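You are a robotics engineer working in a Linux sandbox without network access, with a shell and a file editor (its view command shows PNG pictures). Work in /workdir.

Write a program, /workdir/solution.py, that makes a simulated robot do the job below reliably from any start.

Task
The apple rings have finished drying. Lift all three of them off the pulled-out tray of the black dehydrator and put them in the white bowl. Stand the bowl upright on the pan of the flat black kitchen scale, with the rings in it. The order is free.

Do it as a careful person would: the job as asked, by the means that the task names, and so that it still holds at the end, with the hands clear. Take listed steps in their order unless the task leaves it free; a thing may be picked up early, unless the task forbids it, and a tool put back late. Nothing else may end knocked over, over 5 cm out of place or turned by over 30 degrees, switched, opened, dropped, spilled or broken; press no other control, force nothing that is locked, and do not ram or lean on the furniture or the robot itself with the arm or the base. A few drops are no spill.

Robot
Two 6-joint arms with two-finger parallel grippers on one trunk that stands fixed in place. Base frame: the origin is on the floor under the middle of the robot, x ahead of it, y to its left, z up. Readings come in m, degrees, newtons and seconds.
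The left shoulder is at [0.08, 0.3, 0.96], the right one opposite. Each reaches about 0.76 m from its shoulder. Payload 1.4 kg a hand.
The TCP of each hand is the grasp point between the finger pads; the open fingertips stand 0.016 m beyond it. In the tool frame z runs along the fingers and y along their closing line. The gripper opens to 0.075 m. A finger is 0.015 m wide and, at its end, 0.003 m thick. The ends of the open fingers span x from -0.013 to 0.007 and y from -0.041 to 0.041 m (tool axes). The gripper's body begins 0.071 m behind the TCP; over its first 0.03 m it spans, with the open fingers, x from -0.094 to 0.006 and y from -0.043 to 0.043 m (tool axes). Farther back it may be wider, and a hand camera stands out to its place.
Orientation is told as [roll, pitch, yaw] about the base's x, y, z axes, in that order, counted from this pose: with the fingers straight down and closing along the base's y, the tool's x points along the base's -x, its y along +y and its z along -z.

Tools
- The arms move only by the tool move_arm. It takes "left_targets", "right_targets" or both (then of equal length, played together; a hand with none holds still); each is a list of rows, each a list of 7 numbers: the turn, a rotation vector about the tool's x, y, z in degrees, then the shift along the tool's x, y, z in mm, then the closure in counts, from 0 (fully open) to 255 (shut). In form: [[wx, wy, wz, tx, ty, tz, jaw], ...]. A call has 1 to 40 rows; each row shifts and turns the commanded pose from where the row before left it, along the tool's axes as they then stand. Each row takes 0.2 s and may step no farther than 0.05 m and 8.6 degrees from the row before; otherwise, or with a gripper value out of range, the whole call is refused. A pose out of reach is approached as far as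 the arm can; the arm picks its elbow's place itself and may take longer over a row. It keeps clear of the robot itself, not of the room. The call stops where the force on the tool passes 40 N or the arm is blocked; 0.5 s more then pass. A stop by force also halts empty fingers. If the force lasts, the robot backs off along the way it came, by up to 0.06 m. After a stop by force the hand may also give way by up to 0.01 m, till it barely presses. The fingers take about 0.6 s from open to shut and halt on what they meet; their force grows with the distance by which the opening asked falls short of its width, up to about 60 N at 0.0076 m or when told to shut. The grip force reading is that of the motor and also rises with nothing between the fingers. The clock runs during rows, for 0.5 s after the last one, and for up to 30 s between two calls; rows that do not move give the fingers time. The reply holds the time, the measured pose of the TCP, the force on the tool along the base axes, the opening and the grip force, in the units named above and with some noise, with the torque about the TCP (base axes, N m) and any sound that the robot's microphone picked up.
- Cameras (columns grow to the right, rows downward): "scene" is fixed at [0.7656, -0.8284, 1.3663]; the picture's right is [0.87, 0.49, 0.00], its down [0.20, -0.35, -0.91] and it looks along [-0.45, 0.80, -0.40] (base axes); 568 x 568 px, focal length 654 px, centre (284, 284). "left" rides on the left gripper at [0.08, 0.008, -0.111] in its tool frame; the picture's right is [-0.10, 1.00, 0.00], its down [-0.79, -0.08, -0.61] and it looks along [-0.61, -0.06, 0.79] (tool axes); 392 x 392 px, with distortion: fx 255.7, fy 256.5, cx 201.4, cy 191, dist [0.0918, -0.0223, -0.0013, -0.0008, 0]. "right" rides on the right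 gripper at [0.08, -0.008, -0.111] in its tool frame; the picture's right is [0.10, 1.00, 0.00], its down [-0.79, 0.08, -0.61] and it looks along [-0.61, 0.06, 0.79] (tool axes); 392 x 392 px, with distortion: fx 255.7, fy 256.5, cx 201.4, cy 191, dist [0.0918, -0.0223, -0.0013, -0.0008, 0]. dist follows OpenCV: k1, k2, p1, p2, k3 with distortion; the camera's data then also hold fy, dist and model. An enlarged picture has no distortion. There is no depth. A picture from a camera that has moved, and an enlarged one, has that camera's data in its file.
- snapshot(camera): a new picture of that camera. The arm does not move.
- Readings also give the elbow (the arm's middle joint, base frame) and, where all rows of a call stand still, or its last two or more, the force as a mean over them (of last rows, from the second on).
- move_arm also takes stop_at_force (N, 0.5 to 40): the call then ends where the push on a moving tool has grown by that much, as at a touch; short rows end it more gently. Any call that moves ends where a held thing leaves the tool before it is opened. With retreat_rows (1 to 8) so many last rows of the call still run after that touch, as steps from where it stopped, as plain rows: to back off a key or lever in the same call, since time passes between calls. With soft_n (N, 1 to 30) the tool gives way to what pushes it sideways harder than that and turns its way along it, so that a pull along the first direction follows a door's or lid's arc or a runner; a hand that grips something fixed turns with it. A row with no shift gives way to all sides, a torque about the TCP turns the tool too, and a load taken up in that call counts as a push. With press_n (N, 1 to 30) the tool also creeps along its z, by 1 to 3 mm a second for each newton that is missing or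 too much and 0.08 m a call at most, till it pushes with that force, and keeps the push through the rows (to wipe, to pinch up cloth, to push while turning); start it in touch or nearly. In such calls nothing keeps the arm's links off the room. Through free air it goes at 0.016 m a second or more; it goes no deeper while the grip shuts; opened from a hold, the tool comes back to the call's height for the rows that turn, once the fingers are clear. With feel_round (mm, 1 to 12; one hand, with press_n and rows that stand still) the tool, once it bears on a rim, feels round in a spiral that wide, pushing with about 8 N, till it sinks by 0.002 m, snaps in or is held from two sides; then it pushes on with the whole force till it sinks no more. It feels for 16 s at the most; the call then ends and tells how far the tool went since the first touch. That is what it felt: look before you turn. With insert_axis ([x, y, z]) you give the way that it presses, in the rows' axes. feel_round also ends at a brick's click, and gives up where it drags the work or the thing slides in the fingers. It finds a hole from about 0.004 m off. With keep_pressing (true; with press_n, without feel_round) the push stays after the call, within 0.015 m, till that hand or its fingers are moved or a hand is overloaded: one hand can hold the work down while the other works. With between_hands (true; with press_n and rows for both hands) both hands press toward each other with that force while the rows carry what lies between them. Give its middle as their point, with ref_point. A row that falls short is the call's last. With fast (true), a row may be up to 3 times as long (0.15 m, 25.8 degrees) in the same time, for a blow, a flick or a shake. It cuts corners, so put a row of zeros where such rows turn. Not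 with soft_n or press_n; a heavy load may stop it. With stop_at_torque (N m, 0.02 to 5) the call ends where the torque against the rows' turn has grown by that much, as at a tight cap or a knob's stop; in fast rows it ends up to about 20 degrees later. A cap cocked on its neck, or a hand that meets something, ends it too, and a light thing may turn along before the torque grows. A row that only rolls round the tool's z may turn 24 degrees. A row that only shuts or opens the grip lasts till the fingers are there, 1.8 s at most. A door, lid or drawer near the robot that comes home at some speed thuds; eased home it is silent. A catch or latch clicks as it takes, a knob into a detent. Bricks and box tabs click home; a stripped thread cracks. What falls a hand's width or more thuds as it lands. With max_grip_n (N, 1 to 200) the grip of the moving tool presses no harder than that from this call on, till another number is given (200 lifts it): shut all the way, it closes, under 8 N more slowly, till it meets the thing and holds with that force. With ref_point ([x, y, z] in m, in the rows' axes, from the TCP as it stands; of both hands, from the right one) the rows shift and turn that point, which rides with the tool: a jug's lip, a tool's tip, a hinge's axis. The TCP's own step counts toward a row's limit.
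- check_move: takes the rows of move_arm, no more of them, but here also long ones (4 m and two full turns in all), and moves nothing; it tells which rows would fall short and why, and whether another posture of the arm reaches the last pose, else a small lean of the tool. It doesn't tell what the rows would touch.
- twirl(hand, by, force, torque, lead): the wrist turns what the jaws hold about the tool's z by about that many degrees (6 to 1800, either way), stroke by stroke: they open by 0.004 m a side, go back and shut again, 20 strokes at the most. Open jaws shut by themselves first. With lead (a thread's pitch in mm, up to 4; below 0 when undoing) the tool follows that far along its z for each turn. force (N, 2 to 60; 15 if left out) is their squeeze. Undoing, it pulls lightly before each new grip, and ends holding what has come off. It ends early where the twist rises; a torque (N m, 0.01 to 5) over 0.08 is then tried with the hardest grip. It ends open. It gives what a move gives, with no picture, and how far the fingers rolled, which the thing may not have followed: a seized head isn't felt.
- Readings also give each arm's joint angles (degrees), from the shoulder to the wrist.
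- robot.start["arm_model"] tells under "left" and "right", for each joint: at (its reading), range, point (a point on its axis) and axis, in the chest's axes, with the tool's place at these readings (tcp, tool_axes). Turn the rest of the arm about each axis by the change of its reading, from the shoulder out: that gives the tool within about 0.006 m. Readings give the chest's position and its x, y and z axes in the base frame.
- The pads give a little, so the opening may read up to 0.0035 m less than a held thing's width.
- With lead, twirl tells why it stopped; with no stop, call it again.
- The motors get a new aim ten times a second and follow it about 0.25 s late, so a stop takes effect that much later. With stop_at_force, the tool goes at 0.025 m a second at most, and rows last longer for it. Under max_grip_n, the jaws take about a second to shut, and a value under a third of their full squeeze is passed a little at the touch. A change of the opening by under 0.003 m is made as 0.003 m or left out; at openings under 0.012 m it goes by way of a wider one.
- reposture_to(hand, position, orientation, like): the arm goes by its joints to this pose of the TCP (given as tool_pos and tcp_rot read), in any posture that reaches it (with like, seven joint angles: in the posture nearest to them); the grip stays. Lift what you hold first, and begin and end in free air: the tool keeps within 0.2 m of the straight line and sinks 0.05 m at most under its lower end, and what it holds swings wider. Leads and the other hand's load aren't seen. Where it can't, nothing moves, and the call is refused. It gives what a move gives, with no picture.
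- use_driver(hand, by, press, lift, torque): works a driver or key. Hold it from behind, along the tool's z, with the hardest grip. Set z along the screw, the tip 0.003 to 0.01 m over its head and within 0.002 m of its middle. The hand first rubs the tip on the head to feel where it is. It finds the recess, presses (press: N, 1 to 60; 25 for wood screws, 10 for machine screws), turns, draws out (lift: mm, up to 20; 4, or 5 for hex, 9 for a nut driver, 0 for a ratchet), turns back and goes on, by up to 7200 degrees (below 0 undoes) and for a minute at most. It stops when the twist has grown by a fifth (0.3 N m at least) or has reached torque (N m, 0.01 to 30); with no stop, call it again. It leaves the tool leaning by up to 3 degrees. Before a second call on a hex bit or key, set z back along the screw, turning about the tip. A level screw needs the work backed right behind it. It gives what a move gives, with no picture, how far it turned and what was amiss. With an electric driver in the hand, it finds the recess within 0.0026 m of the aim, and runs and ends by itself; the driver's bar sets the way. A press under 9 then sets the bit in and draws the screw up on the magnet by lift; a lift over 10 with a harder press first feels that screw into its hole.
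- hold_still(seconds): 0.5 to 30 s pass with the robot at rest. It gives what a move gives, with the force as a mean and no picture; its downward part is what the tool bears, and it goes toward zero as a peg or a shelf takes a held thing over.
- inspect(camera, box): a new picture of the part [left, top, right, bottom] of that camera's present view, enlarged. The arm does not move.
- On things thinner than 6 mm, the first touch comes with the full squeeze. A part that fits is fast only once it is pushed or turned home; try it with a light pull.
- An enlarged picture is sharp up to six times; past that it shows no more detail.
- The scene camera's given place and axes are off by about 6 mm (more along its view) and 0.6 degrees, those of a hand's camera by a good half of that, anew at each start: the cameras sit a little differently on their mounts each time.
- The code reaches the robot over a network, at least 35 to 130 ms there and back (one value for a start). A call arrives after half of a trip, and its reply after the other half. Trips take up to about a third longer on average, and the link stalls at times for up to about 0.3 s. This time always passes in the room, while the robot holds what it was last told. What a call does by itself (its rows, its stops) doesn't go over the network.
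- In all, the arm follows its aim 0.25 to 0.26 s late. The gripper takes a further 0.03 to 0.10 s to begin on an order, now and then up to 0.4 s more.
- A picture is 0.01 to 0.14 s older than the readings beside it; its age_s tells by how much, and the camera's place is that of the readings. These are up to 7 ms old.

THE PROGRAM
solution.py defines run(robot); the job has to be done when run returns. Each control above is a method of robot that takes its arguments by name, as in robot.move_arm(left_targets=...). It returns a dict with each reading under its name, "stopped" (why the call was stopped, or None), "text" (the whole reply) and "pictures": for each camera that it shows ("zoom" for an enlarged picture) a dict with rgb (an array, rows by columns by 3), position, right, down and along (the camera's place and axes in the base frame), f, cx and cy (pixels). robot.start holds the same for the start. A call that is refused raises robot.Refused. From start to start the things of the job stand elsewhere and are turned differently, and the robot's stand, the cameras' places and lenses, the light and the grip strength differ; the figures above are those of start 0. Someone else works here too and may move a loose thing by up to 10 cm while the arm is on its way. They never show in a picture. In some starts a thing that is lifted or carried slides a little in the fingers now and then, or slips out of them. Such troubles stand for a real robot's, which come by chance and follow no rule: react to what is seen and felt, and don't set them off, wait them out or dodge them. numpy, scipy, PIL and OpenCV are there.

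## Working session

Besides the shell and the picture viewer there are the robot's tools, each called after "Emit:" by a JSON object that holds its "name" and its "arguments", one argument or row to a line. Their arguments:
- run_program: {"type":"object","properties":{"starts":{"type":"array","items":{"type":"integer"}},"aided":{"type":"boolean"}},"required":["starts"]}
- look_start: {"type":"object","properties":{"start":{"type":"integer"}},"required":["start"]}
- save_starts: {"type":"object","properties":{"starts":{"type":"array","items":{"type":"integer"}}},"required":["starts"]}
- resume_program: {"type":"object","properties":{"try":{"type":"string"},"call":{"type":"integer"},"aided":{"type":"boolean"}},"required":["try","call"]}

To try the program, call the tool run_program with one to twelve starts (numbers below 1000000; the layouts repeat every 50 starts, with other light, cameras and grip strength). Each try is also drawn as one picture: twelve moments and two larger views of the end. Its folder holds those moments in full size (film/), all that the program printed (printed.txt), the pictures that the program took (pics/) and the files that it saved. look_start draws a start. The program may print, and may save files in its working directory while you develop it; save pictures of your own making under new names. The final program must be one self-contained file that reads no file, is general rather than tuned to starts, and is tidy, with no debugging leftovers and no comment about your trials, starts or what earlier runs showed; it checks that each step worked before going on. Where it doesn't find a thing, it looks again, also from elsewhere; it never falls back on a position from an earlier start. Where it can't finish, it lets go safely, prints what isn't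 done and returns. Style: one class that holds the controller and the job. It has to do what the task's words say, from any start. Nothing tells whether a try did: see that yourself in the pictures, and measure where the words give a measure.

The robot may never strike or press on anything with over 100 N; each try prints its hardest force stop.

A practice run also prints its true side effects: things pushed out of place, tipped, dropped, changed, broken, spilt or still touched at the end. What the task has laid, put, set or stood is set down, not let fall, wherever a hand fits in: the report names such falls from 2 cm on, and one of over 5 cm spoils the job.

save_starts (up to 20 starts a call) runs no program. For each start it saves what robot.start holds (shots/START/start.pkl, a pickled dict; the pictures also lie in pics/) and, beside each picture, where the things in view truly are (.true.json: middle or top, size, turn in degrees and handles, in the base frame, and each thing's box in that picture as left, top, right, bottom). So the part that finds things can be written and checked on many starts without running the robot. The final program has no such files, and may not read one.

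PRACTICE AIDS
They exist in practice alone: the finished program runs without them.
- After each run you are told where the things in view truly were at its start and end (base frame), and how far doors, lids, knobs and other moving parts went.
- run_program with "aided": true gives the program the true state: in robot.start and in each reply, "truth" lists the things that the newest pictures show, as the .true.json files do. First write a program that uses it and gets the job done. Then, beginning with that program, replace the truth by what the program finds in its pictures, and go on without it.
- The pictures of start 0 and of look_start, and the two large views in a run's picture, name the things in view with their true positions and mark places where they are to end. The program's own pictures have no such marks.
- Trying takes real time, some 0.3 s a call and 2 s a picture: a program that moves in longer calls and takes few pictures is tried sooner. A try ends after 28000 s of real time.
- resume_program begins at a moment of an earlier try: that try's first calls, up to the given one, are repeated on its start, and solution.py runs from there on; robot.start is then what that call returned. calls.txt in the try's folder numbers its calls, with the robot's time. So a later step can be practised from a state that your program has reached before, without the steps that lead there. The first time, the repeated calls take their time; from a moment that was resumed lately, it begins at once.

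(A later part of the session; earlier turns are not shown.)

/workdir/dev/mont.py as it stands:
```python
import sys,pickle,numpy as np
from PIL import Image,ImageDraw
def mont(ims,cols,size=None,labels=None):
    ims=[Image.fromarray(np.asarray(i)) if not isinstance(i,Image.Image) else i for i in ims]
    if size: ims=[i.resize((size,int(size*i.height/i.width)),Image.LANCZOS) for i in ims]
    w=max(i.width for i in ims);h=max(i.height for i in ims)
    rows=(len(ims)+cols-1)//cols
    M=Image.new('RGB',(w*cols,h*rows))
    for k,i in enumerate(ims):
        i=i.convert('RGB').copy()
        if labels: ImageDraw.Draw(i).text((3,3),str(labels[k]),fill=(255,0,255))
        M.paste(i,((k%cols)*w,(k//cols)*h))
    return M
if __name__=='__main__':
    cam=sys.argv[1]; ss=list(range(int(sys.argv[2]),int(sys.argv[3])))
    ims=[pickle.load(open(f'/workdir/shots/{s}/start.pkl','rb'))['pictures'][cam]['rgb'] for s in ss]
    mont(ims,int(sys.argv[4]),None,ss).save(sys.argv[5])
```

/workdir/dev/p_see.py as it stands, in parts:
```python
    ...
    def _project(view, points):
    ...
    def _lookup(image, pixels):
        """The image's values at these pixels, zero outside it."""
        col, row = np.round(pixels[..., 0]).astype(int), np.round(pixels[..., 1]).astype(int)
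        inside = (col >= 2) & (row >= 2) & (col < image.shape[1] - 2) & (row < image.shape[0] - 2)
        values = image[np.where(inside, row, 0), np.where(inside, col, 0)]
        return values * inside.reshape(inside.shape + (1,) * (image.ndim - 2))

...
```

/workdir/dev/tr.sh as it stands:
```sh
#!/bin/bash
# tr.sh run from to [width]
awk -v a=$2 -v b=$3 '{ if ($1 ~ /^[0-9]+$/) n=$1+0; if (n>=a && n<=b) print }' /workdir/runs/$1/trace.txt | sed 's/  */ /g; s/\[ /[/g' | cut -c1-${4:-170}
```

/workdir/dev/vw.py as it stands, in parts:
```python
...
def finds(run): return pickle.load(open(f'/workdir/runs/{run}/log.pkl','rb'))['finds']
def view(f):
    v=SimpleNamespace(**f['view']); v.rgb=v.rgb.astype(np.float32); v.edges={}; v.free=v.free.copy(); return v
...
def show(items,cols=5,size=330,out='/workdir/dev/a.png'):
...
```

```bash
cd /workdir; grep -n "^MESS" solution.py; grep -c "_edge_on" solution.py; ls runs | tail -3
```

```text
1119:MESS = True
3
010_start64
011_start64
012_start64
```

Emit:
{"name": "run_program", "arguments": {
  "starts": [68,70,72,73,74,75],
  "aided": true
}}

```text
start 68: the program ran to its end; ended at 439 s after 244 calls; force stops 0; side effects: none; picture: runs/013_start68/film.png
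truly, at the start (base frame, m): apple ring middle [0.59, 0.245, 0.931], turned -90.0 degrees; apple ring middle [0.59, 0.35, 0.931], turned -90.0 degrees; apple ring middle [0.575, 0.16, 0.931], turned -90.0 degrees; used dish middle [0.525, -0.05, 0.944], turned -95.0 degrees; kitchen scale pan top [0.598, -0.23, 0.928], turned -90.0 degrees; kitchen scale tare button middle [0.494, -0.285, 0.929], slid to -0.0 (shut 0.0, open 0.002); kitchen scale middle [0.58, -0.23, 0.919], turned -90.0 degrees; bottom drying tray middle [0.707, 0.25, 0.931], turned -180.0 degrees; top left unit drawer middle [0.658, 0.48, 0.781], slid to 0.0 (shut 0.0, open 0.475); right middle cupboard door middle [0.459, -0.445, 0.511], turned to 0.0 degrees (shut 0.0, open 108.0)
truly, at the end (base frame, m): apple ring middle [0.606, -0.219, 0.945], turned -137.0 degrees; apple ring middle [0.608, -0.211, 0.951], turned 179.0 degrees; used dish middle [0.603, -0.223, 0.962], turned -106.0 degrees; kitchen scale tare button middle [0.494, -0.285, 0.929], slid to -0.0 (shut 0.0, open 0.002); kitchen scale middle [0.58, -0.23, 0.919], turned -90.0 degrees; bottom drying tray middle [0.707, 0.25, 0.931], turned -180.0 degrees
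truly, parts that move: kitchen scale tare button slides from 0 (shut) to 2 (open) mm: -0 at the start, -0 to -0 on the way, -0 at the end; top left unit drawer slides from 0 (shut) to 475 (open) mm: 0 at the start, 0 to 0 on the way, 0 at the end; right middle cupboard door turns from 0 (shut) to 108 (open) degrees: 0 at the start, 0 to 0 on the way, 0 at the end; dehydrator door turns from 0 (shut) to 192 (open) degrees: 192 at the start, 192 to 192 on the way, 192 at the end; left middle cupboard door turns from 0 (shut) to 108 (open) degrees: 0 at the start, 0 to 0 on the way, 0 at the end; second left unit drawer slides from 0 (shut) to 475 (open) mm: -0 at the start, -0 to -0 on the way, -0 at the end
Trying again, as the left arm stopped: stopped in row 3 (left hand): the held thing left the tool; the commanded pose is now the measured one.
Trying again, as the ring is not between the fingers.
Trying again, as DROPPED bowl at 0.090.
Not sure: no ring lies about, but only 0 were seen to go into the bowl.
calls 244 pics 70 t 439.2 cal [True, True]

start 70: the program ran to its end; ended at 292 s after 190 calls; force stops 0; side effects: none; picture: runs/013_start70/film.png
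truly, at the start (base frame, m): apple ring middle [0.54, 0.245, 0.931], turned -90.0 degrees; apple ring middle [0.54, 0.35, 0.931], turned -90.0 degrees; apple ring middle [0.525, 0.16, 0.931], turned -90.0 degrees; used dish middle [0.541, -0.041, 0.944], turned -5.0 degrees; kitchen scale pan top [0.548, -0.23, 0.928], turned -90.0 degrees; kitchen scale tare button middle [0.444, -0.285, 0.929], slid to -0.0 (shut 0.0, open 0.002); kitchen scale middle [0.53, -0.23, 0.919], turned -90.0 degrees; bottom drying tray middle [0.657, 0.25, 0.931], turned -180.0 degrees; top left unit drawer middle [0.608, 0.48, 0.781], slid to 0.0 (shut 0.0, open 0.475); right middle cupboard door middle [0.409, -0.445, 0.511], turned to 0.0 degrees (shut 0.0, open 108.0); second left unit drawer middle [0.608, 0.48, 0.637], slid to -0.0 (shut 0.0, open 0.475)
truly, at the end (base frame, m): apple ring middle [0.546, -0.224, 0.945], turned -133.0 degrees; apple ring middle [0.552, -0.232, 0.951], turned 34.0 degrees; apple ring middle [0.545, -0.228, 0.939], turned -131.0 degrees; used dish middle [0.544, -0.23, 0.962], turned -30.0 degrees; kitchen scale tare button middle [0.444, -0.285, 0.929], slid to -0.0 (shut 0.0, open 0.002); kitchen scale middle [0.53, -0.23, 0.919], turned -90.0 degrees; bottom drying tray middle [0.657, 0.25, 0.931], turned 180.0 degrees; dehydrator door middle [0.697, 0.25, 1.243], turned to 192.0 degrees (shut 0.0, open 192.0)
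truly, parts that move: kitchen scale tare button slides from 0 (shut) to 2 (open) mm: -0 at the start, -0 to -0 on the way, -0 at the end; top left unit drawer slides from 0 (shut) to 475 (open) mm: 0 at the start, 0 to 0 on the way, 0 at the end; right middle cupboard door turns from 0 (shut) to 108 (open) degrees: 0 at the start, 0 to 0 on the way, 0 at the end; second left unit drawer slides from 0 (shut) to 475 (open) mm: -0 at the start, -0 to -0 on the way, -0 at the end; dehydrator door turns from 0 (shut) to 192 (open) degrees: 192 at the start, 192 to 192 on the way, 192 at the end
Trying again, as DROPPED ring at 0.110.
Trying again, as DROPPED bowl at 0.091.
Trying again, as a ring is no longer where it was seen.
calls 190 pics 47 t 288.6 cal [True, True]

start 72: the program ran to its end; ended at 336 s after 222 calls; force stops 0; side effects: none; picture: runs/013_start72/film.png
truly, at the start (base frame, m): apple ring middle [0.54, 0.145, 0.931], turned -90.0 degrees; apple ring middle [0.54, 0.25, 0.931], turned -90.0 degrees; apple ring middle [0.525, 0.06, 0.931], turned -90.0 degrees; used dish middle [0.571, -0.145, 0.944], turned -3.0 degrees; kitchen scale pan top [0.548, -0.33, 0.928], turned -90.0 degrees; kitchen scale tare button middle [0.444, -0.385, 0.929], slid to -0.0 (shut 0.0, open 0.002); kitchen scale middle [0.53, -0.33, 0.919], turned -90.0 degrees; top left unit drawer middle [0.608, 0.38, 0.781], slid to 0.0 (shut 0.0, open 0.475); bottom drying tray middle [0.657, 0.15, 0.931], turned -180.0 degrees; second left unit drawer middle [0.608, 0.38, 0.637], slid to -0.0 (shut 0.0, open 0.475); left middle cupboard door middle [0.409, -0.095, 0.511], turned to 0.0 degrees (shut 0.0, open 108.0); cutting board middle [0.68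, 0.525, 0.917], turned -87.0 degrees
truly, at the end (base frame, m): apple ring middle [0.551, -0.322, 0.945], turned -148.0 degrees; used dish top [0.549, -0.327, 0.936], turned -56.0 degrees; apple ring middle [0.558, -0.316, 0.951], turned -151.0 degrees; apple ring middle [0.551, -0.326, 0.939], turned -153.0 degrees; used dish middle [0.549, -0.327, 0.962], turned -56.0 degrees; kitchen scale tare button middle [0.444, -0.385, 0.929], slid to -0.0 (shut 0.0, open 0.002); kitchen scale middle [0.53, -0.33, 0.919], turned -90.0 degrees; bottom drying tray middle [0.657, 0.15, 0.931], turned 180.0 degrees
truly, parts that move: kitchen scale tare button slides from 0 (shut) to 2 (open) mm: -0 at the start, -0 to -0 on the way, -0 at the end; top left unit drawer slides from 0 (shut) to 475 (open) mm: 0 at the start, 0 to 0 on the way, 0 at the end; second left unit drawer slides from 0 (shut) to 475 (open) mm: -0 at the start, -0 to -0 on the way, -0 at the end; left middle cupboard door turns from 0 (shut) to 108 (open) degrees: 0 at the start, 0 to 0 on the way, 0 at the end; dehydrator door turns from 0 (shut) to 192 (open) degrees: 192 at the start, 192 to 192 on the way, 192 at the end
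Trying again, as the right arm stopped: stopped in row 5 (right hand): the held thing left the tool; the commanded pose is now the measured one.
Trying again, as the left arm stopped: stopped in row 3 (left hand): the held thing left the tool; the commanded pose is now the measured one.
Trying again, as DROPPED bowl at 0.088.
calls 222 pics 61 t 332.4 cal [True, True]

start 73: the program ran to its end; ended at 279 s after 157 calls; force stops 0; side effects: apple ring was let fall 3 cm into its place; picture: runs/013_start73/film.png
truly, at the start (base frame, m): apple ring middle [0.49, 0.145, 0.931], turned -90.0 degrees; apple ring middle [0.49, 0.25, 0.931], turned -90.0 degrees; apple ring middle [0.475, 0.06, 0.931], turned -90.0 degrees; used dish middle [0.453, -0.151, 0.944], turned -89.0 degrees; kitchen scale pan top [0.498, -0.33, 0.928], turned -90.0 degrees; kitchen scale tare button middle [0.394, -0.385, 0.929], slid to -0.0 (shut 0.0, open 0.002); kitchen scale middle [0.48, -0.33, 0.919], turned -90.0 degrees; bottom drying tray middle [0.607, 0.15, 0.931], turned -180.0 degrees; top left unit drawer middle [0.558, 0.38, 0.781], slid to 0.0 (shut 0.0, open 0.475); dehydrator door middle [0.647, 0.15, 1.243], turned to 192.0 degrees (shut 0.0, open 192.0)
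truly, at the end (base frame, m): apple ring middle [0.467, -0.214, 0.936], turned -144.0 degrees; used dish top [0.473, -0.218, 0.928], turned -108.0 degrees; apple ring middle [0.497, -0.169, 0.946], turned -137.0 degrees; apple ring middle [0.471, -0.216, 0.93], turned -140.0 degrees; used dish middle [0.473, -0.21, 0.953], turned -108.0 degrees; kitchen scale pan top [0.498, -0.33, 0.928], turned -90.0 degrees; kitchen scale tare button middle [0.394, -0.385, 0.929], slid to -0.0 (shut 0.0, open 0.002); kitchen scale middle [0.48, -0.33, 0.919], turned -90.0 degrees; bottom drying tray middle [0.607, 0.15, 0.931], turned -180.0 degrees; dehydrator door middle [0.647, 0.15, 1.243], turned to 192.0 degrees (shut 0.0, open 192.0)
truly, parts that move: kitchen scale tare button slides from 0 (shut) to 2 (open) mm: -0 at the start, -0 to -0 on the way, -0 at the end; top left unit drawer slides from 0 (shut) to 475 (open) mm: 0 at the start, 0 to 0 on the way, 0 at the end; dehydrator door turns from 0 (shut) to 192 (open) degrees: 192 at the start, 192 to 192 on the way, 192 at the end
Trying again, as DROPPED ring at 0.079.
Trying again, as DROPPED bowl at 0.108.
Trying again, as the right arm cannot take up a pose.
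Trying again, as the right arm cannot take up a pose.
Trying again, as the right arm cannot take up a pose.
Trying again, as the right arm cannot take up a pose.
Trying again, as the right arm cannot take up a pose.
Trying again, as the right arm cannot take up a pose.
Trying again, as the right arm cannot take up a pose.
Trying again, as the right arm cannot take up a pose.
Trying again, as the right arm cannot take up a pose.
Trying again, as the right arm cannot take up a pose.
Trying again, as the right arm cannot take up a pose.
Trying again, as the right arm cannot take up a pose.
Trying again, as the right arm cannot take up a pose.
Trying again, as the right arm cannot take up a pose.
Trying again, as the right arm cannot take up a pose.
Trying again, as the right arm cannot take up a pose.
Trying again, as the right arm cannot take up a pose.
Trying again, as the right arm cannot take up a pose.
Trying again, as the right arm cannot take up a pose.
Trying again, as the right arm cannot take up a pose.
Trying again, as the right arm cannot take up a pose.
Trying again, as the right arm cannot take up a pose.
Trying again, as the right arm cannot take up a pose.
Trying again, as the right arm cannot take up a pose.
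Trying again, as the right arm cannot take up a pose.
Not done: 1 of the rings could not be put in the bowl.
Not done: the bowl does not stand on the scale's pan.
calls 157 pics 47 t 278.7 cal [True, True]

start 74: the program ran to its end; ended at 651 s after 287 calls; force stops 0; side effects: none; picture: runs/013_start74/film.png
truly, at the start (base frame, m): apple ring middle [0.49, 0.145, 0.931], turned -90.0 degrees; apple ring middle [0.49, 0.25, 0.931], turned -90.0 degrees; apple ring middle [0.475, 0.06, 0.931], turned -90.0 degrees; used dish middle [0.448, -0.147, 0.944], turned 83.0 degrees; kitchen scale pan top [0.498, -0.33, 0.928], turned -90.0 degrees; kitchen scale tare button middle [0.394, -0.385, 0.929], slid to -0.0 (shut 0.0, open 0.002); kitchen scale middle [0.48, -0.33, 0.919], turned -90.0 degrees; bottom drying tray middle [0.607, 0.15, 0.931], turned -180.0 degrees; top left unit drawer middle [0.558, 0.38, 0.781], slid to 0.0 (shut 0.0, open 0.475); cutting board middle [0.63, 0.525, 0.917], turned -87.0 degrees; dehydrator door middle [0.647, 0.15, 1.243], turned to 192.0 degrees (shut 0.0, open 192.0)
truly, at the end (base frame, m): apple ring middle [0.504, -0.327, 0.945], turned -173.0 degrees; apple ring middle [0.459, -0.078, 0.913], turned 127.0 degrees; used dish middle [0.501, -0.331, 0.962], turned 48.0 degrees; kitchen scale tare button middle [0.394, -0.385, 0.929], slid to -0.0 (shut 0.0, open 0.002); kitchen scale middle [0.48, -0.33, 0.919], turned -90.0 degrees; bottom drying tray middle [0.607, 0.15, 0.931], turned 180.0 degrees; top left unit drawer middle [0.558, 0.38, 0.781], slid to 0.0 (shut 0.0, open 0.475); cutting board middle [0.63, 0.525, 0.917], turned -87.0 degrees; dehydrator door middle [0.647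, 0.15, 1.243], turned to 192.0 degrees (shut 0.0, open 192.0)
truly, parts that move: kitchen scale tare button slides from 0 (shut) to 2 (open) mm: -0 at the start, -0 to -0 on the way, -0 at the end; top left unit drawer slides from 0 (shut) to 475 (open) mm: 0 at the start, 0 to 0 on the way, 0 at the end; dehydrator door turns from 0 (shut) to 192 (open) degrees: 192 at the start, 192 to 192 on the way, 192 at the end
Trying again, as DROPPED ring at 0.093.
Trying again, as DROPPED bowl at 0.089.
Trying again, as a ring is no longer where it was seen.
Not sure: no ring lies about, but only 2 were seen to go into the bowl.
calls 287 pics 110 t 650.8 cal [True, True]

start 75: the program ran to its end; ended at 889 s after 403 calls; force stops 0; side effects: none; picture: runs/013_start75/film.png
truly, at the start (base frame, m): apple ring middle [0.59, 0.195, 0.931], turned -90.0 degrees; apple ring middle [0.59, 0.3, 0.931], turned -90.0 degrees; apple ring middle [0.575, 0.11, 0.931], turned -90.0 degrees; used dish middle [0.487, -0.104, 0.944], turned -1.0 degrees; kitchen scale pan top [0.598, -0.28, 0.928], turned -90.0 degrees; kitchen scale tare button middle [0.494, -0.335, 0.929], slid to -0.0 (shut 0.0, open 0.002); kitchen scale middle [0.58, -0.28, 0.919], turned -90.0 degrees; top left unit drawer middle [0.658, 0.43, 0.781], slid to 0.0 (shut 0.0, open 0.475); bottom drying tray middle [0.707, 0.2, 0.931], turned -180.0 degrees; right middle cupboard door middle [0.459, -0.495, 0.511], turned to 0.0 degrees (shut 0.0, open 108.0)
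truly, at the end (base frame, m): apple ring middle [0.624, -0.268, 0.95], turned 173.0 degrees; used dish top [0.609, -0.279, 0.936], turned -82.0 degrees; apple ring middle [0.538, -0.021, 0.926], turned 91.0 degrees; apple ring middle [0.608, -0.281, 0.939], turned 170.0 degrees; used dish middle [0.609, -0.279, 0.962], turned -82.0 degrees; kitchen scale pan top [0.598, -0.281, 0.928], turned -90.0 degrees; kitchen scale tare button middle [0.494, -0.336, 0.929], slid to -0.0 (shut 0.0, open 0.002); kitchen scale middle [0.58, -0.281, 0.919], turned -90.0 degrees; bottom drying tray middle [0.707, 0.2, 0.931], turned -180.0 degrees
truly, parts that move: kitchen scale tare button slides from 0 (shut) to 2 (open) mm: -0 at the start, -0 to -0 on the way, -0 at the end; top left unit drawer slides from 0 (shut) to 475 (open) mm: 0 at the start, 0 to 0 on the way, 0 at the end; right middle cupboard door turns from 0 (shut) to 108 (open) degrees: 0 at the start, 0 to 0 on the way, 0 at the end; dehydrator door turns from 0 (shut) to 192 (open) degrees: 192 at the start, 192 to 192 on the way, 192 at the end; left middle cupboard door turns from 0 (shut) to 108 (open) degrees: 0 at the start, 0 to 0 on the way, 0 at the end; second left unit drawer slides from 0 (shut) to 475 (open) mm: -0 at the start, -0 to -0 on the way, -0 at the end
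Trying again, as DROPPED ring at 0.100.
Trying again, as a ring is no longer where it was seen.
Trying again, as a ring is no longer where it was seen.
Trying again, as a ring is no longer where it was seen.
Trying again, as a ring is no longer where it was seen.
Trying again, as a ring is no longer where it was seen.
Trying again, as a ring is no longer where it was seen.
Trying again, as a ring is no longer where it was seen.
Trying again, as a ring is no longer where it was seen.
Trying again, as a ring is no longer where it was seen.
Trying again, as a ring is no longer where it was seen.
Trying again, as the left hand cannot get at a ring.
Trying again, as DROPPED bowl at 0.113.
Trying again, as a ring is no longer where it was seen.
Trying again, as the fingers did not come down round the ring.
Trying again, as a ring is no longer where it was seen.
Trying again, as the right hand cannot get at a ring.
Trying again, as a ring is no longer where it was seen.
Trying again, as a ring is no longer where it was seen.
Trying again, as a ring is no longer where it was seen.
Trying again, as a ring is no longer where it was seen.
Trying again, as a ring is no longer where it was seen.
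Trying again, as a ring is no longer where it was seen.
Trying again, as a ring is no longer where it was seen.
Not sure: no ring lies about, but only 2 were seen to go into the bowl.
calls 403 pics 124 t 889.4 cal [True, True]
```

```bash
cd /workdir; f(){ grep -n "$2" runs/$1/trace.txt | head -1 | sed 's/^[0-9]*://' | awk '{print $1}'; }; n=$(f 013_start73 "DROPPED bowl"); dev/tr.sh 013_start73 $n $((n+12)) 190 | grep "FIND\|!!" | uniq | head -7; echo; grep "FIND . ring" runs/013_start74/trace.txt | sed 's/  */ /g; s/\[ /[/g' | awk '$1>88' | grep " s0\.\| s1\." | cut -c1-110 | head -14; echo;  grep "FIND . ring" runs/013_start75/trace.txt | sed 's/  */ /g; s/\[ /[/g; s/(.true.,//g' | awk '$1>100' | cut -c1-150 | head -14
```

```text
147 t248 !! DROPPED bowl at 0.108
150 t252 FIND s ring ('true', [0.467, -0.214, 0.936], 17) ('true', [0.497, -0.169, 0.946], 43) ('true', [0.471, -0.216, 0.93], 17)
152 t258 FIND l ring ('true', [0.467, -0.214, 0.936], 17) ('true', [0.497, -0.169, 0.946], 43) ('true', [0.471, -0.216, 0.93], 17)
154 t265 FIND l ring ('true', [0.467, -0.214, 0.936], 17) ('true', [0.497, -0.169, 0.946], 43) ('true', [0.471, -0.216, 0.93], 17)
156 t272 FIND l ring [545.3 -186.2 910.1] s0.71 tilt[-26.7 -30.6] e[48.3 -17.2 -38.9]; ('true', [0.467, -0.214, 0.936], 17) ('true', [0.497, -0.169, 0.946], 43) ('true', [0.471, -0.216, 0.93
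156 t272 FIND l bowl [484.1 -202.4 910. ] s0.84 tilt[-0.8 15.2] e[11.1 7.6 -9. ]; ('true', [0.473, -0.21, 0.953], 17)
157 t279 !! the right arm cannot take up a pose

238 t500 FIND r ring [505.9 -327.7 949.7] s0.97 tilt[1.2 -1. ] e[1.9 -0.7 1.7]; ('true', [0.459, -0.078, 0.913
242 t511 FIND r ring [515.4 -329.9 934.4] s0.90 tilt[-3.2 0.5] e[13.4 0.1 -7.6]; ('true', [0.459, -0.078, 0.91
248 t527 FIND r ring [497.1 -85.6 890.4] s0.69 tilt[-9.8 -8.7] e[38.1 -7.6 -25.6]; ('true', [0.459, -0.078, 0.
278 t618 FIND r ring [543.1 -316.5 895.4] s0.78 tilt[-1.1 -13.4] e[41.1 13.5 -46.6]; ('true', [0.459, -0.078, 

101 t140 FIND l ring  [0.485, -0.117, 0.927], 0)  [0.538, -0.021, 0.926], 157)  [0.481, -0.113, 0.921], 0)
105 t149 FIND s ring  [0.485, -0.117, 0.927], 0)  [0.538, -0.021, 0.926], 157)  [0.481, -0.113, 0.921], 0)
107 t155 FIND l ring [531.3 -6.3 929.2] s0.95 tilt[0.7 -24.7] e[-6.7 14.7 0.2];  [0.538, -0.021, 0.926], 157)
109 t162 FIND l ring [531. -8.6 931.6] s0.99 tilt[0.3 -24.8] e[-7. 12.4 2.6];  [0.538, -0.021, 0.926], 157)
115 t174 FIND l ring [535.8 -10.3 931.2] s0.92 tilt[1.1 -24.8] e[-2.2 10.7 2.2];  [0.538, -0.021, 0.926], 157)
119 t180 FIND l ring  [0.481, -0.118, 0.927], 0)  [0.538, -0.021, 0.926], 157)  [0.478, -0.113, 0.921], 0)
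122 t188 FIND s ring  [0.481, -0.118, 0.927], 0)  [0.538, -0.021, 0.926], 157)  [0.478, -0.113, 0.921], 0)
124 t194 FIND l ring [531.7 -5.6 929.8] s0.97 tilt[0.4 -24.6] e[-6.3 15.4 0.8];  [0.538, -0.021, 0.926], 157)
126 t200 FIND l ring [530.3 -8. 931.4] s0.95 tilt[0.4 -24.8] e[-7.7 13. 2.4];  [0.538, -0.021, 0.926], 157)
129 t209 FIND l ring [537.2 -10. 930.1] s0.96 tilt[1.1 -24.6] e[-0.8 11. 1.1];  [0.538, -0.021, 0.926], 157)
131 t214 FIND l ring  [0.48, -0.119, 0.927], 0)  [0.538, -0.021, 0.926], 157)  [0.478, -0.114, 0.921], 0)
135 t223 FIND s ring  [0.48, -0.119, 0.927], 0)  [0.538, -0.021, 0.926], 157)  [0.478, -0.114, 0.921], 0)
137 t228 FIND l ring [531.7 -6.5 928.6] s0.95 tilt[0.5 -24.5] e[-6.3 14.5 -0.4];  [0.538, -0.021, 0.926], 157)
139 t235 FIND l ring [530. -7.8 931.3] s0.97 tilt[0.6 -24.8] e[-8. 13.2 2.3];  [0.538, -0.021, 0.926], 157)
```

```bash
cd /workdir/dev; python3 - <<'E'
from vw import *
# views of run 74 in which the fallen ring projects into the free picture
ns=[]
for f in finds('013_start74'):
    if f['model']=='ring' and f['n']>88:
        v=view(f); p=J._project(v,np.array([.459,-.078,.916]))
        if J._lookup(v.free,p): ns.append((f['n'],v.camera[0],p.round().astype(int).tolist()))
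print(ns)
sel=[n for n,c,p in ns if c!='s']
show([('013_start74',sel[:2]+sel[-5:]),('013_start75',[115,119,131])],5,300)
E
```

```text
[(89, 'l', [44, 114]), (93, 'l', [253, 116]), (101, 'l', [244, 189]), (105, 's', [188, 342]), (107, 'r', [238, 34]), (117, 'r', [50, 111]), (151, 's', [188, 342]), (153, 'l', [41, 109]), (157, 'l', [254, 114]), (165, 'l', [242, 188]), (169, 's', [188, 342]), (171, 'r', [241, 35]), (181, 'r', [50, 109]), (216, 's', [188, 342]), (218, 'l', [43, 110]), (222, 'l', [246, 112]), (226, 'l', [92, 187]), (230, 'l', [245, 187]), (234, 's', [188, 342]), (236, 'r', [239, 34]), (244, 'r', [219, 145]), (248, 'r', [50, 110]), (250, 'r', [223, 67]), (252, 's', [188, 342]), (254, 'l', [44, 110]), (258, 'l', [248, 114]), (262, 'l', [95, 186]), (266, 'l', [246, 190]), (270, 's', [188, 342]), (272, 'r', [238, 39]), (280, 'r', [217, 144]), (284, 'r', [54, 113])]
```

View /workdir/dev/a.png

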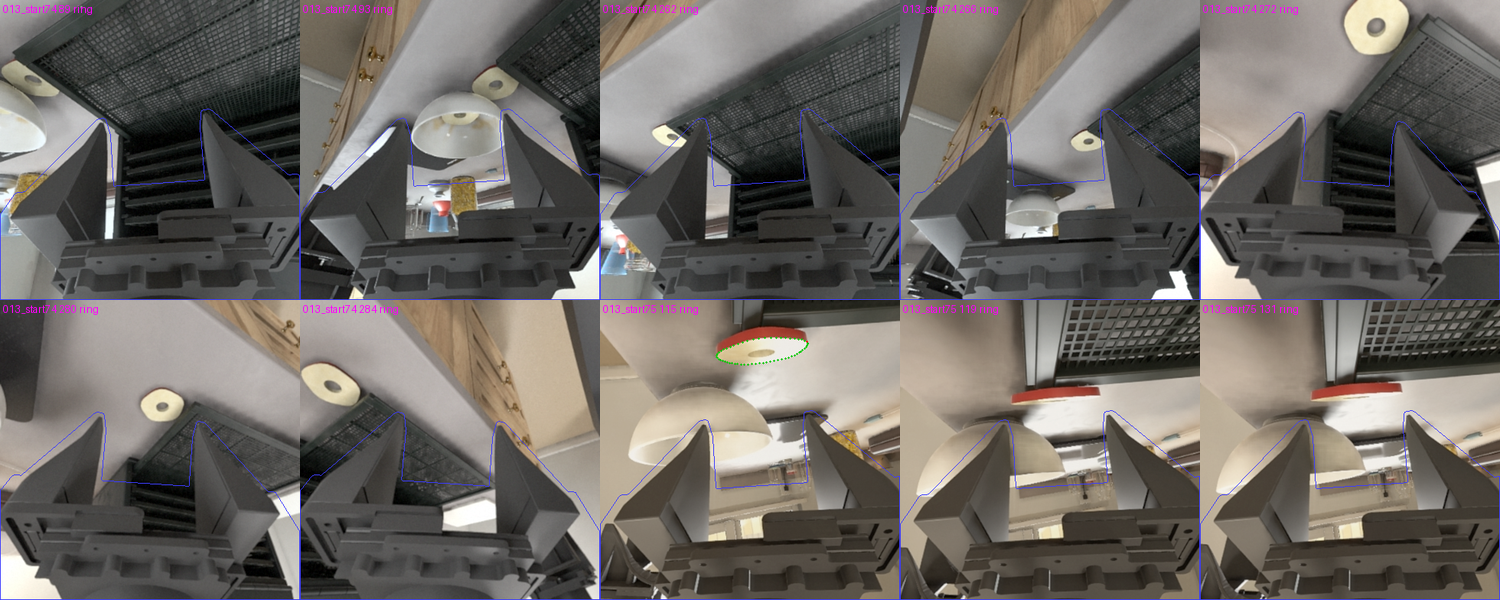

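```bash
cd /workdir/dev && ls -la && wc -l p_*.py && cat p_head.py p_init.py p_move.py
```

```text
total 13652
drwxr-xr-x 2 agent agent    4096 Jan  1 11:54 .
drwxr-xr-x 7 agent agent    4096 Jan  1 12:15 ..
-rw-r--r-- 1 agent agent 1322044 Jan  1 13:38 a.png
-rw-r--r-- 1 agent agent 3815771 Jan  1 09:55 b.png
-rw-r--r-- 1 agent agent    2650 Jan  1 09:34 base.py
-rw-r--r-- 1 agent agent     992 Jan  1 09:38 cam.py
-rw-r--r-- 1 agent agent    1473 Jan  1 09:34 e1.py
-rw-r--r-- 1 agent agent    1899 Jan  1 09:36 e2.py
-rw-r--r-- 1 agent agent    1991 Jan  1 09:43 e3.py
-rw-r--r-- 1 agent agent     544 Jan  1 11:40 ends.py
-rw-r--r-- 1 agent agent   56547 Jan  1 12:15 final.py
-rw-r--r-- 1 agent agent     609 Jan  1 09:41 jt.py
-rw-r--r-- 1 agent agent    2330 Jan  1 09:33 kin.py
-rw-r--r-- 1 agent agent     459 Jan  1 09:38 lg.py
-rw-r--r-- 1 agent agent 4194050 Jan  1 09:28 m0.png
-rw-r--r-- 1 agent agent 4354388 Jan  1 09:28 m1.png
-rw-r--r-- 1 agent agent    3083 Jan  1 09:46 meas.py
-rwxr-xr-x 1 agent agent     258 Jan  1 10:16 mk.sh
-rw-r--r-- 1 agent agent     879 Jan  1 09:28 mont.py
-rw-r--r-- 1 agent agent    2649 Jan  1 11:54 p_head.py
-rw-r--r-- 1 agent agent    1456 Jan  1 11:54 p_init.py
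-rw-r--r-- 1 agent agent     805 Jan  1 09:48 p_init0.py
-rw-r--r-- 1 agent agent   24047 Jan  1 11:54 p_job.py
-rw-r--r-- 1 agent agent    7580 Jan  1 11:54 p_move.py
-rw-r--r-- 1 agent agent   20815 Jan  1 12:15 p_see.py
-rw-r--r-- 1 agent agent    3419 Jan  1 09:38 ringfit0.py
-rw-r--r-- 1 agent agent    2482 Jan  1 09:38 ringfit1.py
-rw-r--r-- 1 agent agent    2911 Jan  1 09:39 ringfit2.py
-rw-r--r-- 1 agent agent   21493 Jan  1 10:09 see.py
-rwxr-xr-x 1 agent agent     269 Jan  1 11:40 slip.sh
-rw-r--r-- 1 agent agent     328 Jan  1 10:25 sub.py
-rw-r--r-- 1 agent agent    2367 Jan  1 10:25 t_b.py
-rw-r--r-- 1 agent agent     948 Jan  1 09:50 t_hand.py
-rw-r--r-- 1 agent agent     500 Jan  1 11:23 t_held.py
-rw-r--r-- 1 agent agent     671 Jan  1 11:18 t_pre.py
-rw-r--r-- 1 agent agent    1268 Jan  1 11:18 t_room.py
-rw-r--r-- 1 agent agent     902 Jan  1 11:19 t_sc.py
-rw-r--r-- 1 agent agent     592 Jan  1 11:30 t_sc2.py
-rw-r--r-- 1 agent agent     927 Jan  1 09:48 t_scene.py
-rw-r--r-- 1 agent agent    6287 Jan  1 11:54 tail_dev.py
-rw-r--r-- 1 agent agent    3238 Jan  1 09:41 tipfit.py
-rwxr-xr-x 1 agent agent     195 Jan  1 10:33 tr.sh
-rw-r--r-- 1 agent agent     832 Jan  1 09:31 truth.py
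-rw-r--r-- 1 agent agent    1596 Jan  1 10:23 vw.py
   64 p_head.py
   28 p_init.py
   14 p_init0.py
  463 p_job.py
  146 p_move.py
  344 p_see.py
 1059 total
"""Puts the dried apple rings into the bowl and stands the bowl on the kitchen scale.

Things are found by fitting their outlines to the edges in a picture.  The arms'
readings are some degrees and millimetres off, so every grip and every set-down is
steered by that hand's own camera, which is first calibrated on the fingertips.
Lengths are in metres, angles in degrees, places in the base frame.
"""
from types import SimpleNamespace

import cv2
import numpy as np
from scipy.spatial.transform import Rotation

HANDS = ("left", "right")
UP = np.array([0.0, 0.0, 1.0])
FINGERS_DOWN = np.diag([-1.0, 1.0, -1.0])

# The workplace: the stretch of counter to search, and a height that clears what stands on it.
COUNTER_Z = 0.91
HEIGHT_DOUBT = 0.03
WORK_ZONE = np.array([[0.28, -0.70], [0.85, 0.60]])
TRAVEL_Z = COUNTER_Z + 0.125

# The things.  A ring's place is the middle of its upper face, the bowl's the middle
# of its foot, the scale's the middle of its top.
RING_COUNT = 3
RING_RADIUS = 0.032
BOWL_RADIUS = 0.0748
BOWL_WALL = 0.004
BOWL_RIM_Z = 0.067
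BOWL_SPHERE_Z = 0.072
BOWL_FOOT_RADIUS = 0.034
BOWL_WALL_SLOPE = 20.0
BOWL_PROFILE = ((0.036, 0.0), (0.058, 0.024), (0.071, 0.046), (0.077, 0.070))
SCALE_HALF = np.array([0.110, 0.085])
SCALE_CORNER_RADIUS = 0.022
SCALE_HEIGHT = 0.018
SCALE_DISPLAY = np.array([[-0.100, -0.030], [-0.0756, -0.030], [-0.0756, 0.030], [-0.100, 0.030]])
PAN_OFFSET = 0.018
PAN_HALF = 0.07
TRAY_HEIGHT = 0.031
RING_GRIP_N = 4
BOWL_GRIP_N = 35

# The gripper, in tool axes.  Finger points are measured from the finger's inner face.
FULL_OPENING = 0.075
SHUT = 255
FINGERTIP = np.array([0.004, 0.0, 0.016])
PINCH_DEPTH = 0.0042
FINGER_OUTLINE = np.array([[0.006, 0.0067, -0.008], [0.005, 0.0036, 0.0145], [0.0053, 0.0023, 0.016],
                           [0.0053, 0.0, 0.016], [-0.0055, -0.001, 0.010], [-0.0142, -0.001, -0.001]])
FINGER_HULL = np.array([[0.007, 0.0, 0.016], [0.007, 0.004, 0.016], [-0.007, 0.0, 0.016], [-0.02, 0.0, 0.0],
                        [-0.09, 0.0, -0.05], [-0.09, 0.02, -0.06], [0.007, 0.0, -0.06], [0.007, 0.026, -0.058]])
BODY_HULL = np.array([[x, y, z] for x in (-0.094, 0.007) for y in (-0.065, 0.065) for z in (-0.1, -0.05)])
GRIPPER_FOOTPRINT = np.array([[x, side * y, 0.0] for x, y in ((0.0, 0.043), (-0.03, 0.055), (-0.06, 0.06), (-0.14, 0.02))
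                              for side in (1, -1)])
CLEAR_SIGHT = np.array([-0.29, 0.0, 0.957])
HELD_BOWL_SPHERE = np.array([-0.006, 0.073, 0.005])

# The arms: a posture with the elbow up, and the least bend that the elbow is to keep.
POSTURE = np.array([0.0, 30.0, 0.0, 80.0, 20.0, 90.0, 0.0])
ELBOW, LEAST_ELBOW_BEND = 3, 28.0


class AppleRingJob:
    """The controller and the job.  A step that goes wrong raises RuntimeError and is tried afresh."""

    def __init__(self, robot):
        self.robot = robot
        self.reading = robot.start
        self.models = self._models()
        self.arms = {hand: self._arm(hand) for hand in HANDS}
        self.bowl = self.scale = self.bowl_brought_to = self.scale_missed_at = None
        self.loose_rings, self.missed_grips = [], []
        self.rings_in_bowl = 0
        self.counter_searched = False

    def _arm(self, hand):
        """One arm's build, and what is known about its state."""
        start = self.robot.start
        model, picture = start["arm_model"][hand], start["pictures"][hand]
        chest, chest_axes = np.array(start["chest position"]), np.array(start["chest axes"])
        place, axes = self._read(hand)
        limits = np.array(model["range"], float)
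        limits[ELBOW, 0] = LEAST_ELBOW_BEND
        camera = axes.T @ (picture["position"] - place)
        return SimpleNamespace(
            angles=np.array(model["at"]), limits=limits, points=chest + model["point"] @ chest_axes,
            directions=model["axis"] @ chest_axes, tcp=chest + model["tcp"] @ chest_axes,
            tool=(model["tool_axes"] @ chest_axes).T, aim=(place, axes), jaw=0, lean=np.eye(3), held=None,
            camera_axes=axes.T @ self._camera_axes(picture), camera_given=camera, camera_place=camera, calibrated=False)

    # ------------------------------------------------------------------ geometry

    @staticmethod
    def _turn(axis, angle):
        return Rotation.from_euler(axis, angle, degrees=True).as_matrix()

    @staticmethod
    def _angle(rotation):
        return np.degrees(Rotation.from_matrix(rotation).magnitude())

    @staticmethod
    def _gap(one, other):
        """The distance between two places, seen from above."""
        return np.linalg.norm((one - other)[..., :2], axis=-1)

    def _azimuth(self, hand, place):
        x, y, _ = place - self.arms[hand].points[0]
        return np.degrees(np.arctan2(y, x))

    def _outward(self, hand, place):
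        return self._turn("z", self._azimuth(hand, place))[:, 0]

    def _pointing(self, azimuth, tilt, roll=0.0):
        """Tool axes with the fingers tilted outward from straight down, and closing across."""
        return self._turn("yxz", [-tilt, roll, azimuth]) @ FINGERS_DOWN

    def _tilted_out(self, hand, place, axes, tilt):
        azimuth = self._azimuth(hand, place)
        return self._pointing(azimuth, tilt) @ self._pointing(azimuth, 0).T @ axes

    def _reaches(self, hand, place, axes):
        """Whether the joints can put the TCP at this pose."""
        arm = self.arms[hand]
        angles = POSTURE + self._azimuth(hand, place) * np.eye(len(POSTURE))[0]
        for _ in range(25):
            turn, shift, points, directions = np.eye(3), np.zeros(3), [], []
            steps = Rotation.from_rotvec(arm.directions * (angles - arm.angles)[:, None], degrees=True).as_matrix()
            for point, direction, step in zip(arm.points, arm.directions, steps):
                points.append(turn @ point + shift)
                directions.append(turn @ direction)
                turn, shift = turn @ step, shift + turn @ (point - step @ point)
            tcp = turn @ arm.tcp + shift
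            miss = np.r_[place - tcp, 0.2 * Rotation.from_matrix(axes @ (turn @ arm.tool).T).as_rotvec()]
            if np.linalg.norm(miss) < 3e-4:
                return True
            jacobian = np.c_[np.cross(directions, tcp - points), 0.2 * np.array(directions)]
            change = np.linalg.solve(jacobian @ jacobian.T + 1e-4 * np.eye(len(angles)), jacobian @ miss)
            angles = np.clip(angles + np.clip(np.degrees(change), -25, 25), *arm.limits.T)
        return False

    def _at_ease(self, hand, place, axes, sag=0.008):
        """Whether a true pose is in reach with enough to spare for making up the arm's sag."""
        spare = sag * (UP + 0.6 * self._outward(hand, place))
        return self._reaches(hand, place + spare, self._lean(hand, place).T @ axes)

    def _drawn_in(self, hand, place, axes):
        """This place or, where it is out of reach, the nearest one toward the arm that is not."""
        for back in np.arange(0.0, 0.25, 0.003):
            nearer = place - back * self._outward(hand, place)
            if self._reaches(hand, nearer, axes):
                return nearer
        raise RuntimeError(f"the {hand} arm cannot take up a pose")

    # ------------------------------------------------------------------ moving

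    def _read(self, hand):
        turn = Rotation.from_euler("xyz", self.reading[hand + "_tcp_rot"], degrees=True)
        return np.array(self.reading[hand + "_tool_pos"]), turn.as_matrix() @ FINGERS_DOWN

    def _lean(self, hand, place):
        """The turn from the tool's axes as read to its true ones; it goes round with the arm."""
        turn = self._turn("z", self._azimuth(hand, place))
        return turn @ self.arms[hand].lean @ turn.T

    def _pose(self, hand):
        place, axes = self._read(hand)
        return place, self._lean(hand, place) @ axes

    def _opening(self, hand):
        return self.reading[hand + "_grip_width"]

    def _play(self, hand, rows, **options):
        rows = [[*map(float, row), self.arms[hand].jaw] for row in rows]
        for first in range(0, len(rows), 40):
            self.reading = self.robot.move_arm(**{hand + "_targets": rows[first:first + 40]}, **options)
            if self.reading["stopped"]:
                self.arms[hand].aim = self._read(hand)
                if "left the tool" in self.reading["stopped"]:
                    self.arms[hand].held = None
                raise RuntimeError(f"the {hand} arm stopped: {self.reading['stopped']}")

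    def _aim(self, hand, place, axes, pace):
        """Moves the commanded pose along a line to this one, by no more than pace a row."""
        start, start_axes = self.arms[hand].aim
        turn = Rotation.from_matrix(start_axes.T @ axes).as_rotvec(degrees=True)
        count = 1 + int(max(np.linalg.norm(place - start), np.linalg.norm(turn) * 0.005) / pace)
        passed = start_axes @ Rotation.from_rotvec(np.outer(range(count), turn / count), degrees=True).as_matrix()
        self.arms[hand].aim = place, axes
        self._play(hand, [np.r_[turn, 1000 * (place - start) @ before] / count for before in passed])

    def _go(self, hand, place, axes, within=0.012, pace=0.04):
        """Goes to a true pose, aiming past it by as much as the soft joints trail, until it is there."""
        arm = self.arms[hand]
        axes = self._lean(hand, place).T @ axes
        for _ in range(6):
            now, now_axes = self._read(hand)
            if np.linalg.norm(place - now) < within and self._angle(axes @ now_axes.T) < 1 + 300 * within:
                break
            trail = Rotation.from_matrix(arm.aim[1] @ now_axes.T).as_rotvec(degrees=True)
            aim_axes = Rotation.from_rotvec(np.clip(trail, -8, 8), degrees=True).as_matrix() @ axes
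            aim = self._drawn_in(hand, place + np.clip(arm.aim[0] - now, [-0.025, -0.025, -0.009], 0.035), aim_axes)
            if np.linalg.norm(aim - arm.aim[0]) < 0.0007 and self._angle(aim_axes @ arm.aim[1].T) < 0.7:
                break
            self._aim(hand, aim, aim_axes, pace)

    def _rise(self, hand, height=TRAVEL_Z, pace=0.04):
        place, axes = self._pose(hand)
        if place[2] < height - 0.01:
            if axes[2, 2] < -np.cos(np.radians(12)):
                axes = self._tilted_out(hand, place, axes, 12)
            self._go(hand, self._drawn_in(hand, np.r_[place[:2], height], axes), axes, pace=pace)

    def _set_down(self, hand, depth):
        """Lowers a load by this much, then takes the sag out of the aim: the ground bears it, and is not pressed."""
        place, axes = self.arms[hand].aim
        self._aim(hand, place - (depth + 0.005) * UP, axes, pace=0.004)
        self._aim(hand, *self._read(hand), pace=0.004)

    def _travel(self, hand, place, axes, within=0.012):
        """Goes up, across over everything on the counter, and down to a pose."""
        if self._gap(place, self._pose(hand)[0]) > 0.03 or self._angle(axes @ self._pose(hand)[1].T) > 20:
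            self._rise(hand)
            self._go(hand, self._drawn_in(hand, np.r_[place[:2], max(place[2], TRAVEL_Z)], axes), axes)
        self._go(hand, place, axes, within, pace=0.025)

    def _park(self, hand):
        """Draws the hand back in front of its shoulder, out of the other one's way."""
        place = np.r_[self.arms[hand].points[0, :2] + [0.24, 0.0], TRAVEL_Z + 0.02]
        self._travel(hand, place, self._pointing(0, 15), within=0.03)

    def _grip(self, hand, opening, force=None):
        arm, jaw = self.arms[hand], int(round(SHUT * (1 - min(opening / FULL_OPENING, 1))))
        if jaw != arm.jaw:
            arm.jaw = jaw
            self._play(hand, np.zeros((3, 6)), **({"max_grip_n": force} if force else {}))
```

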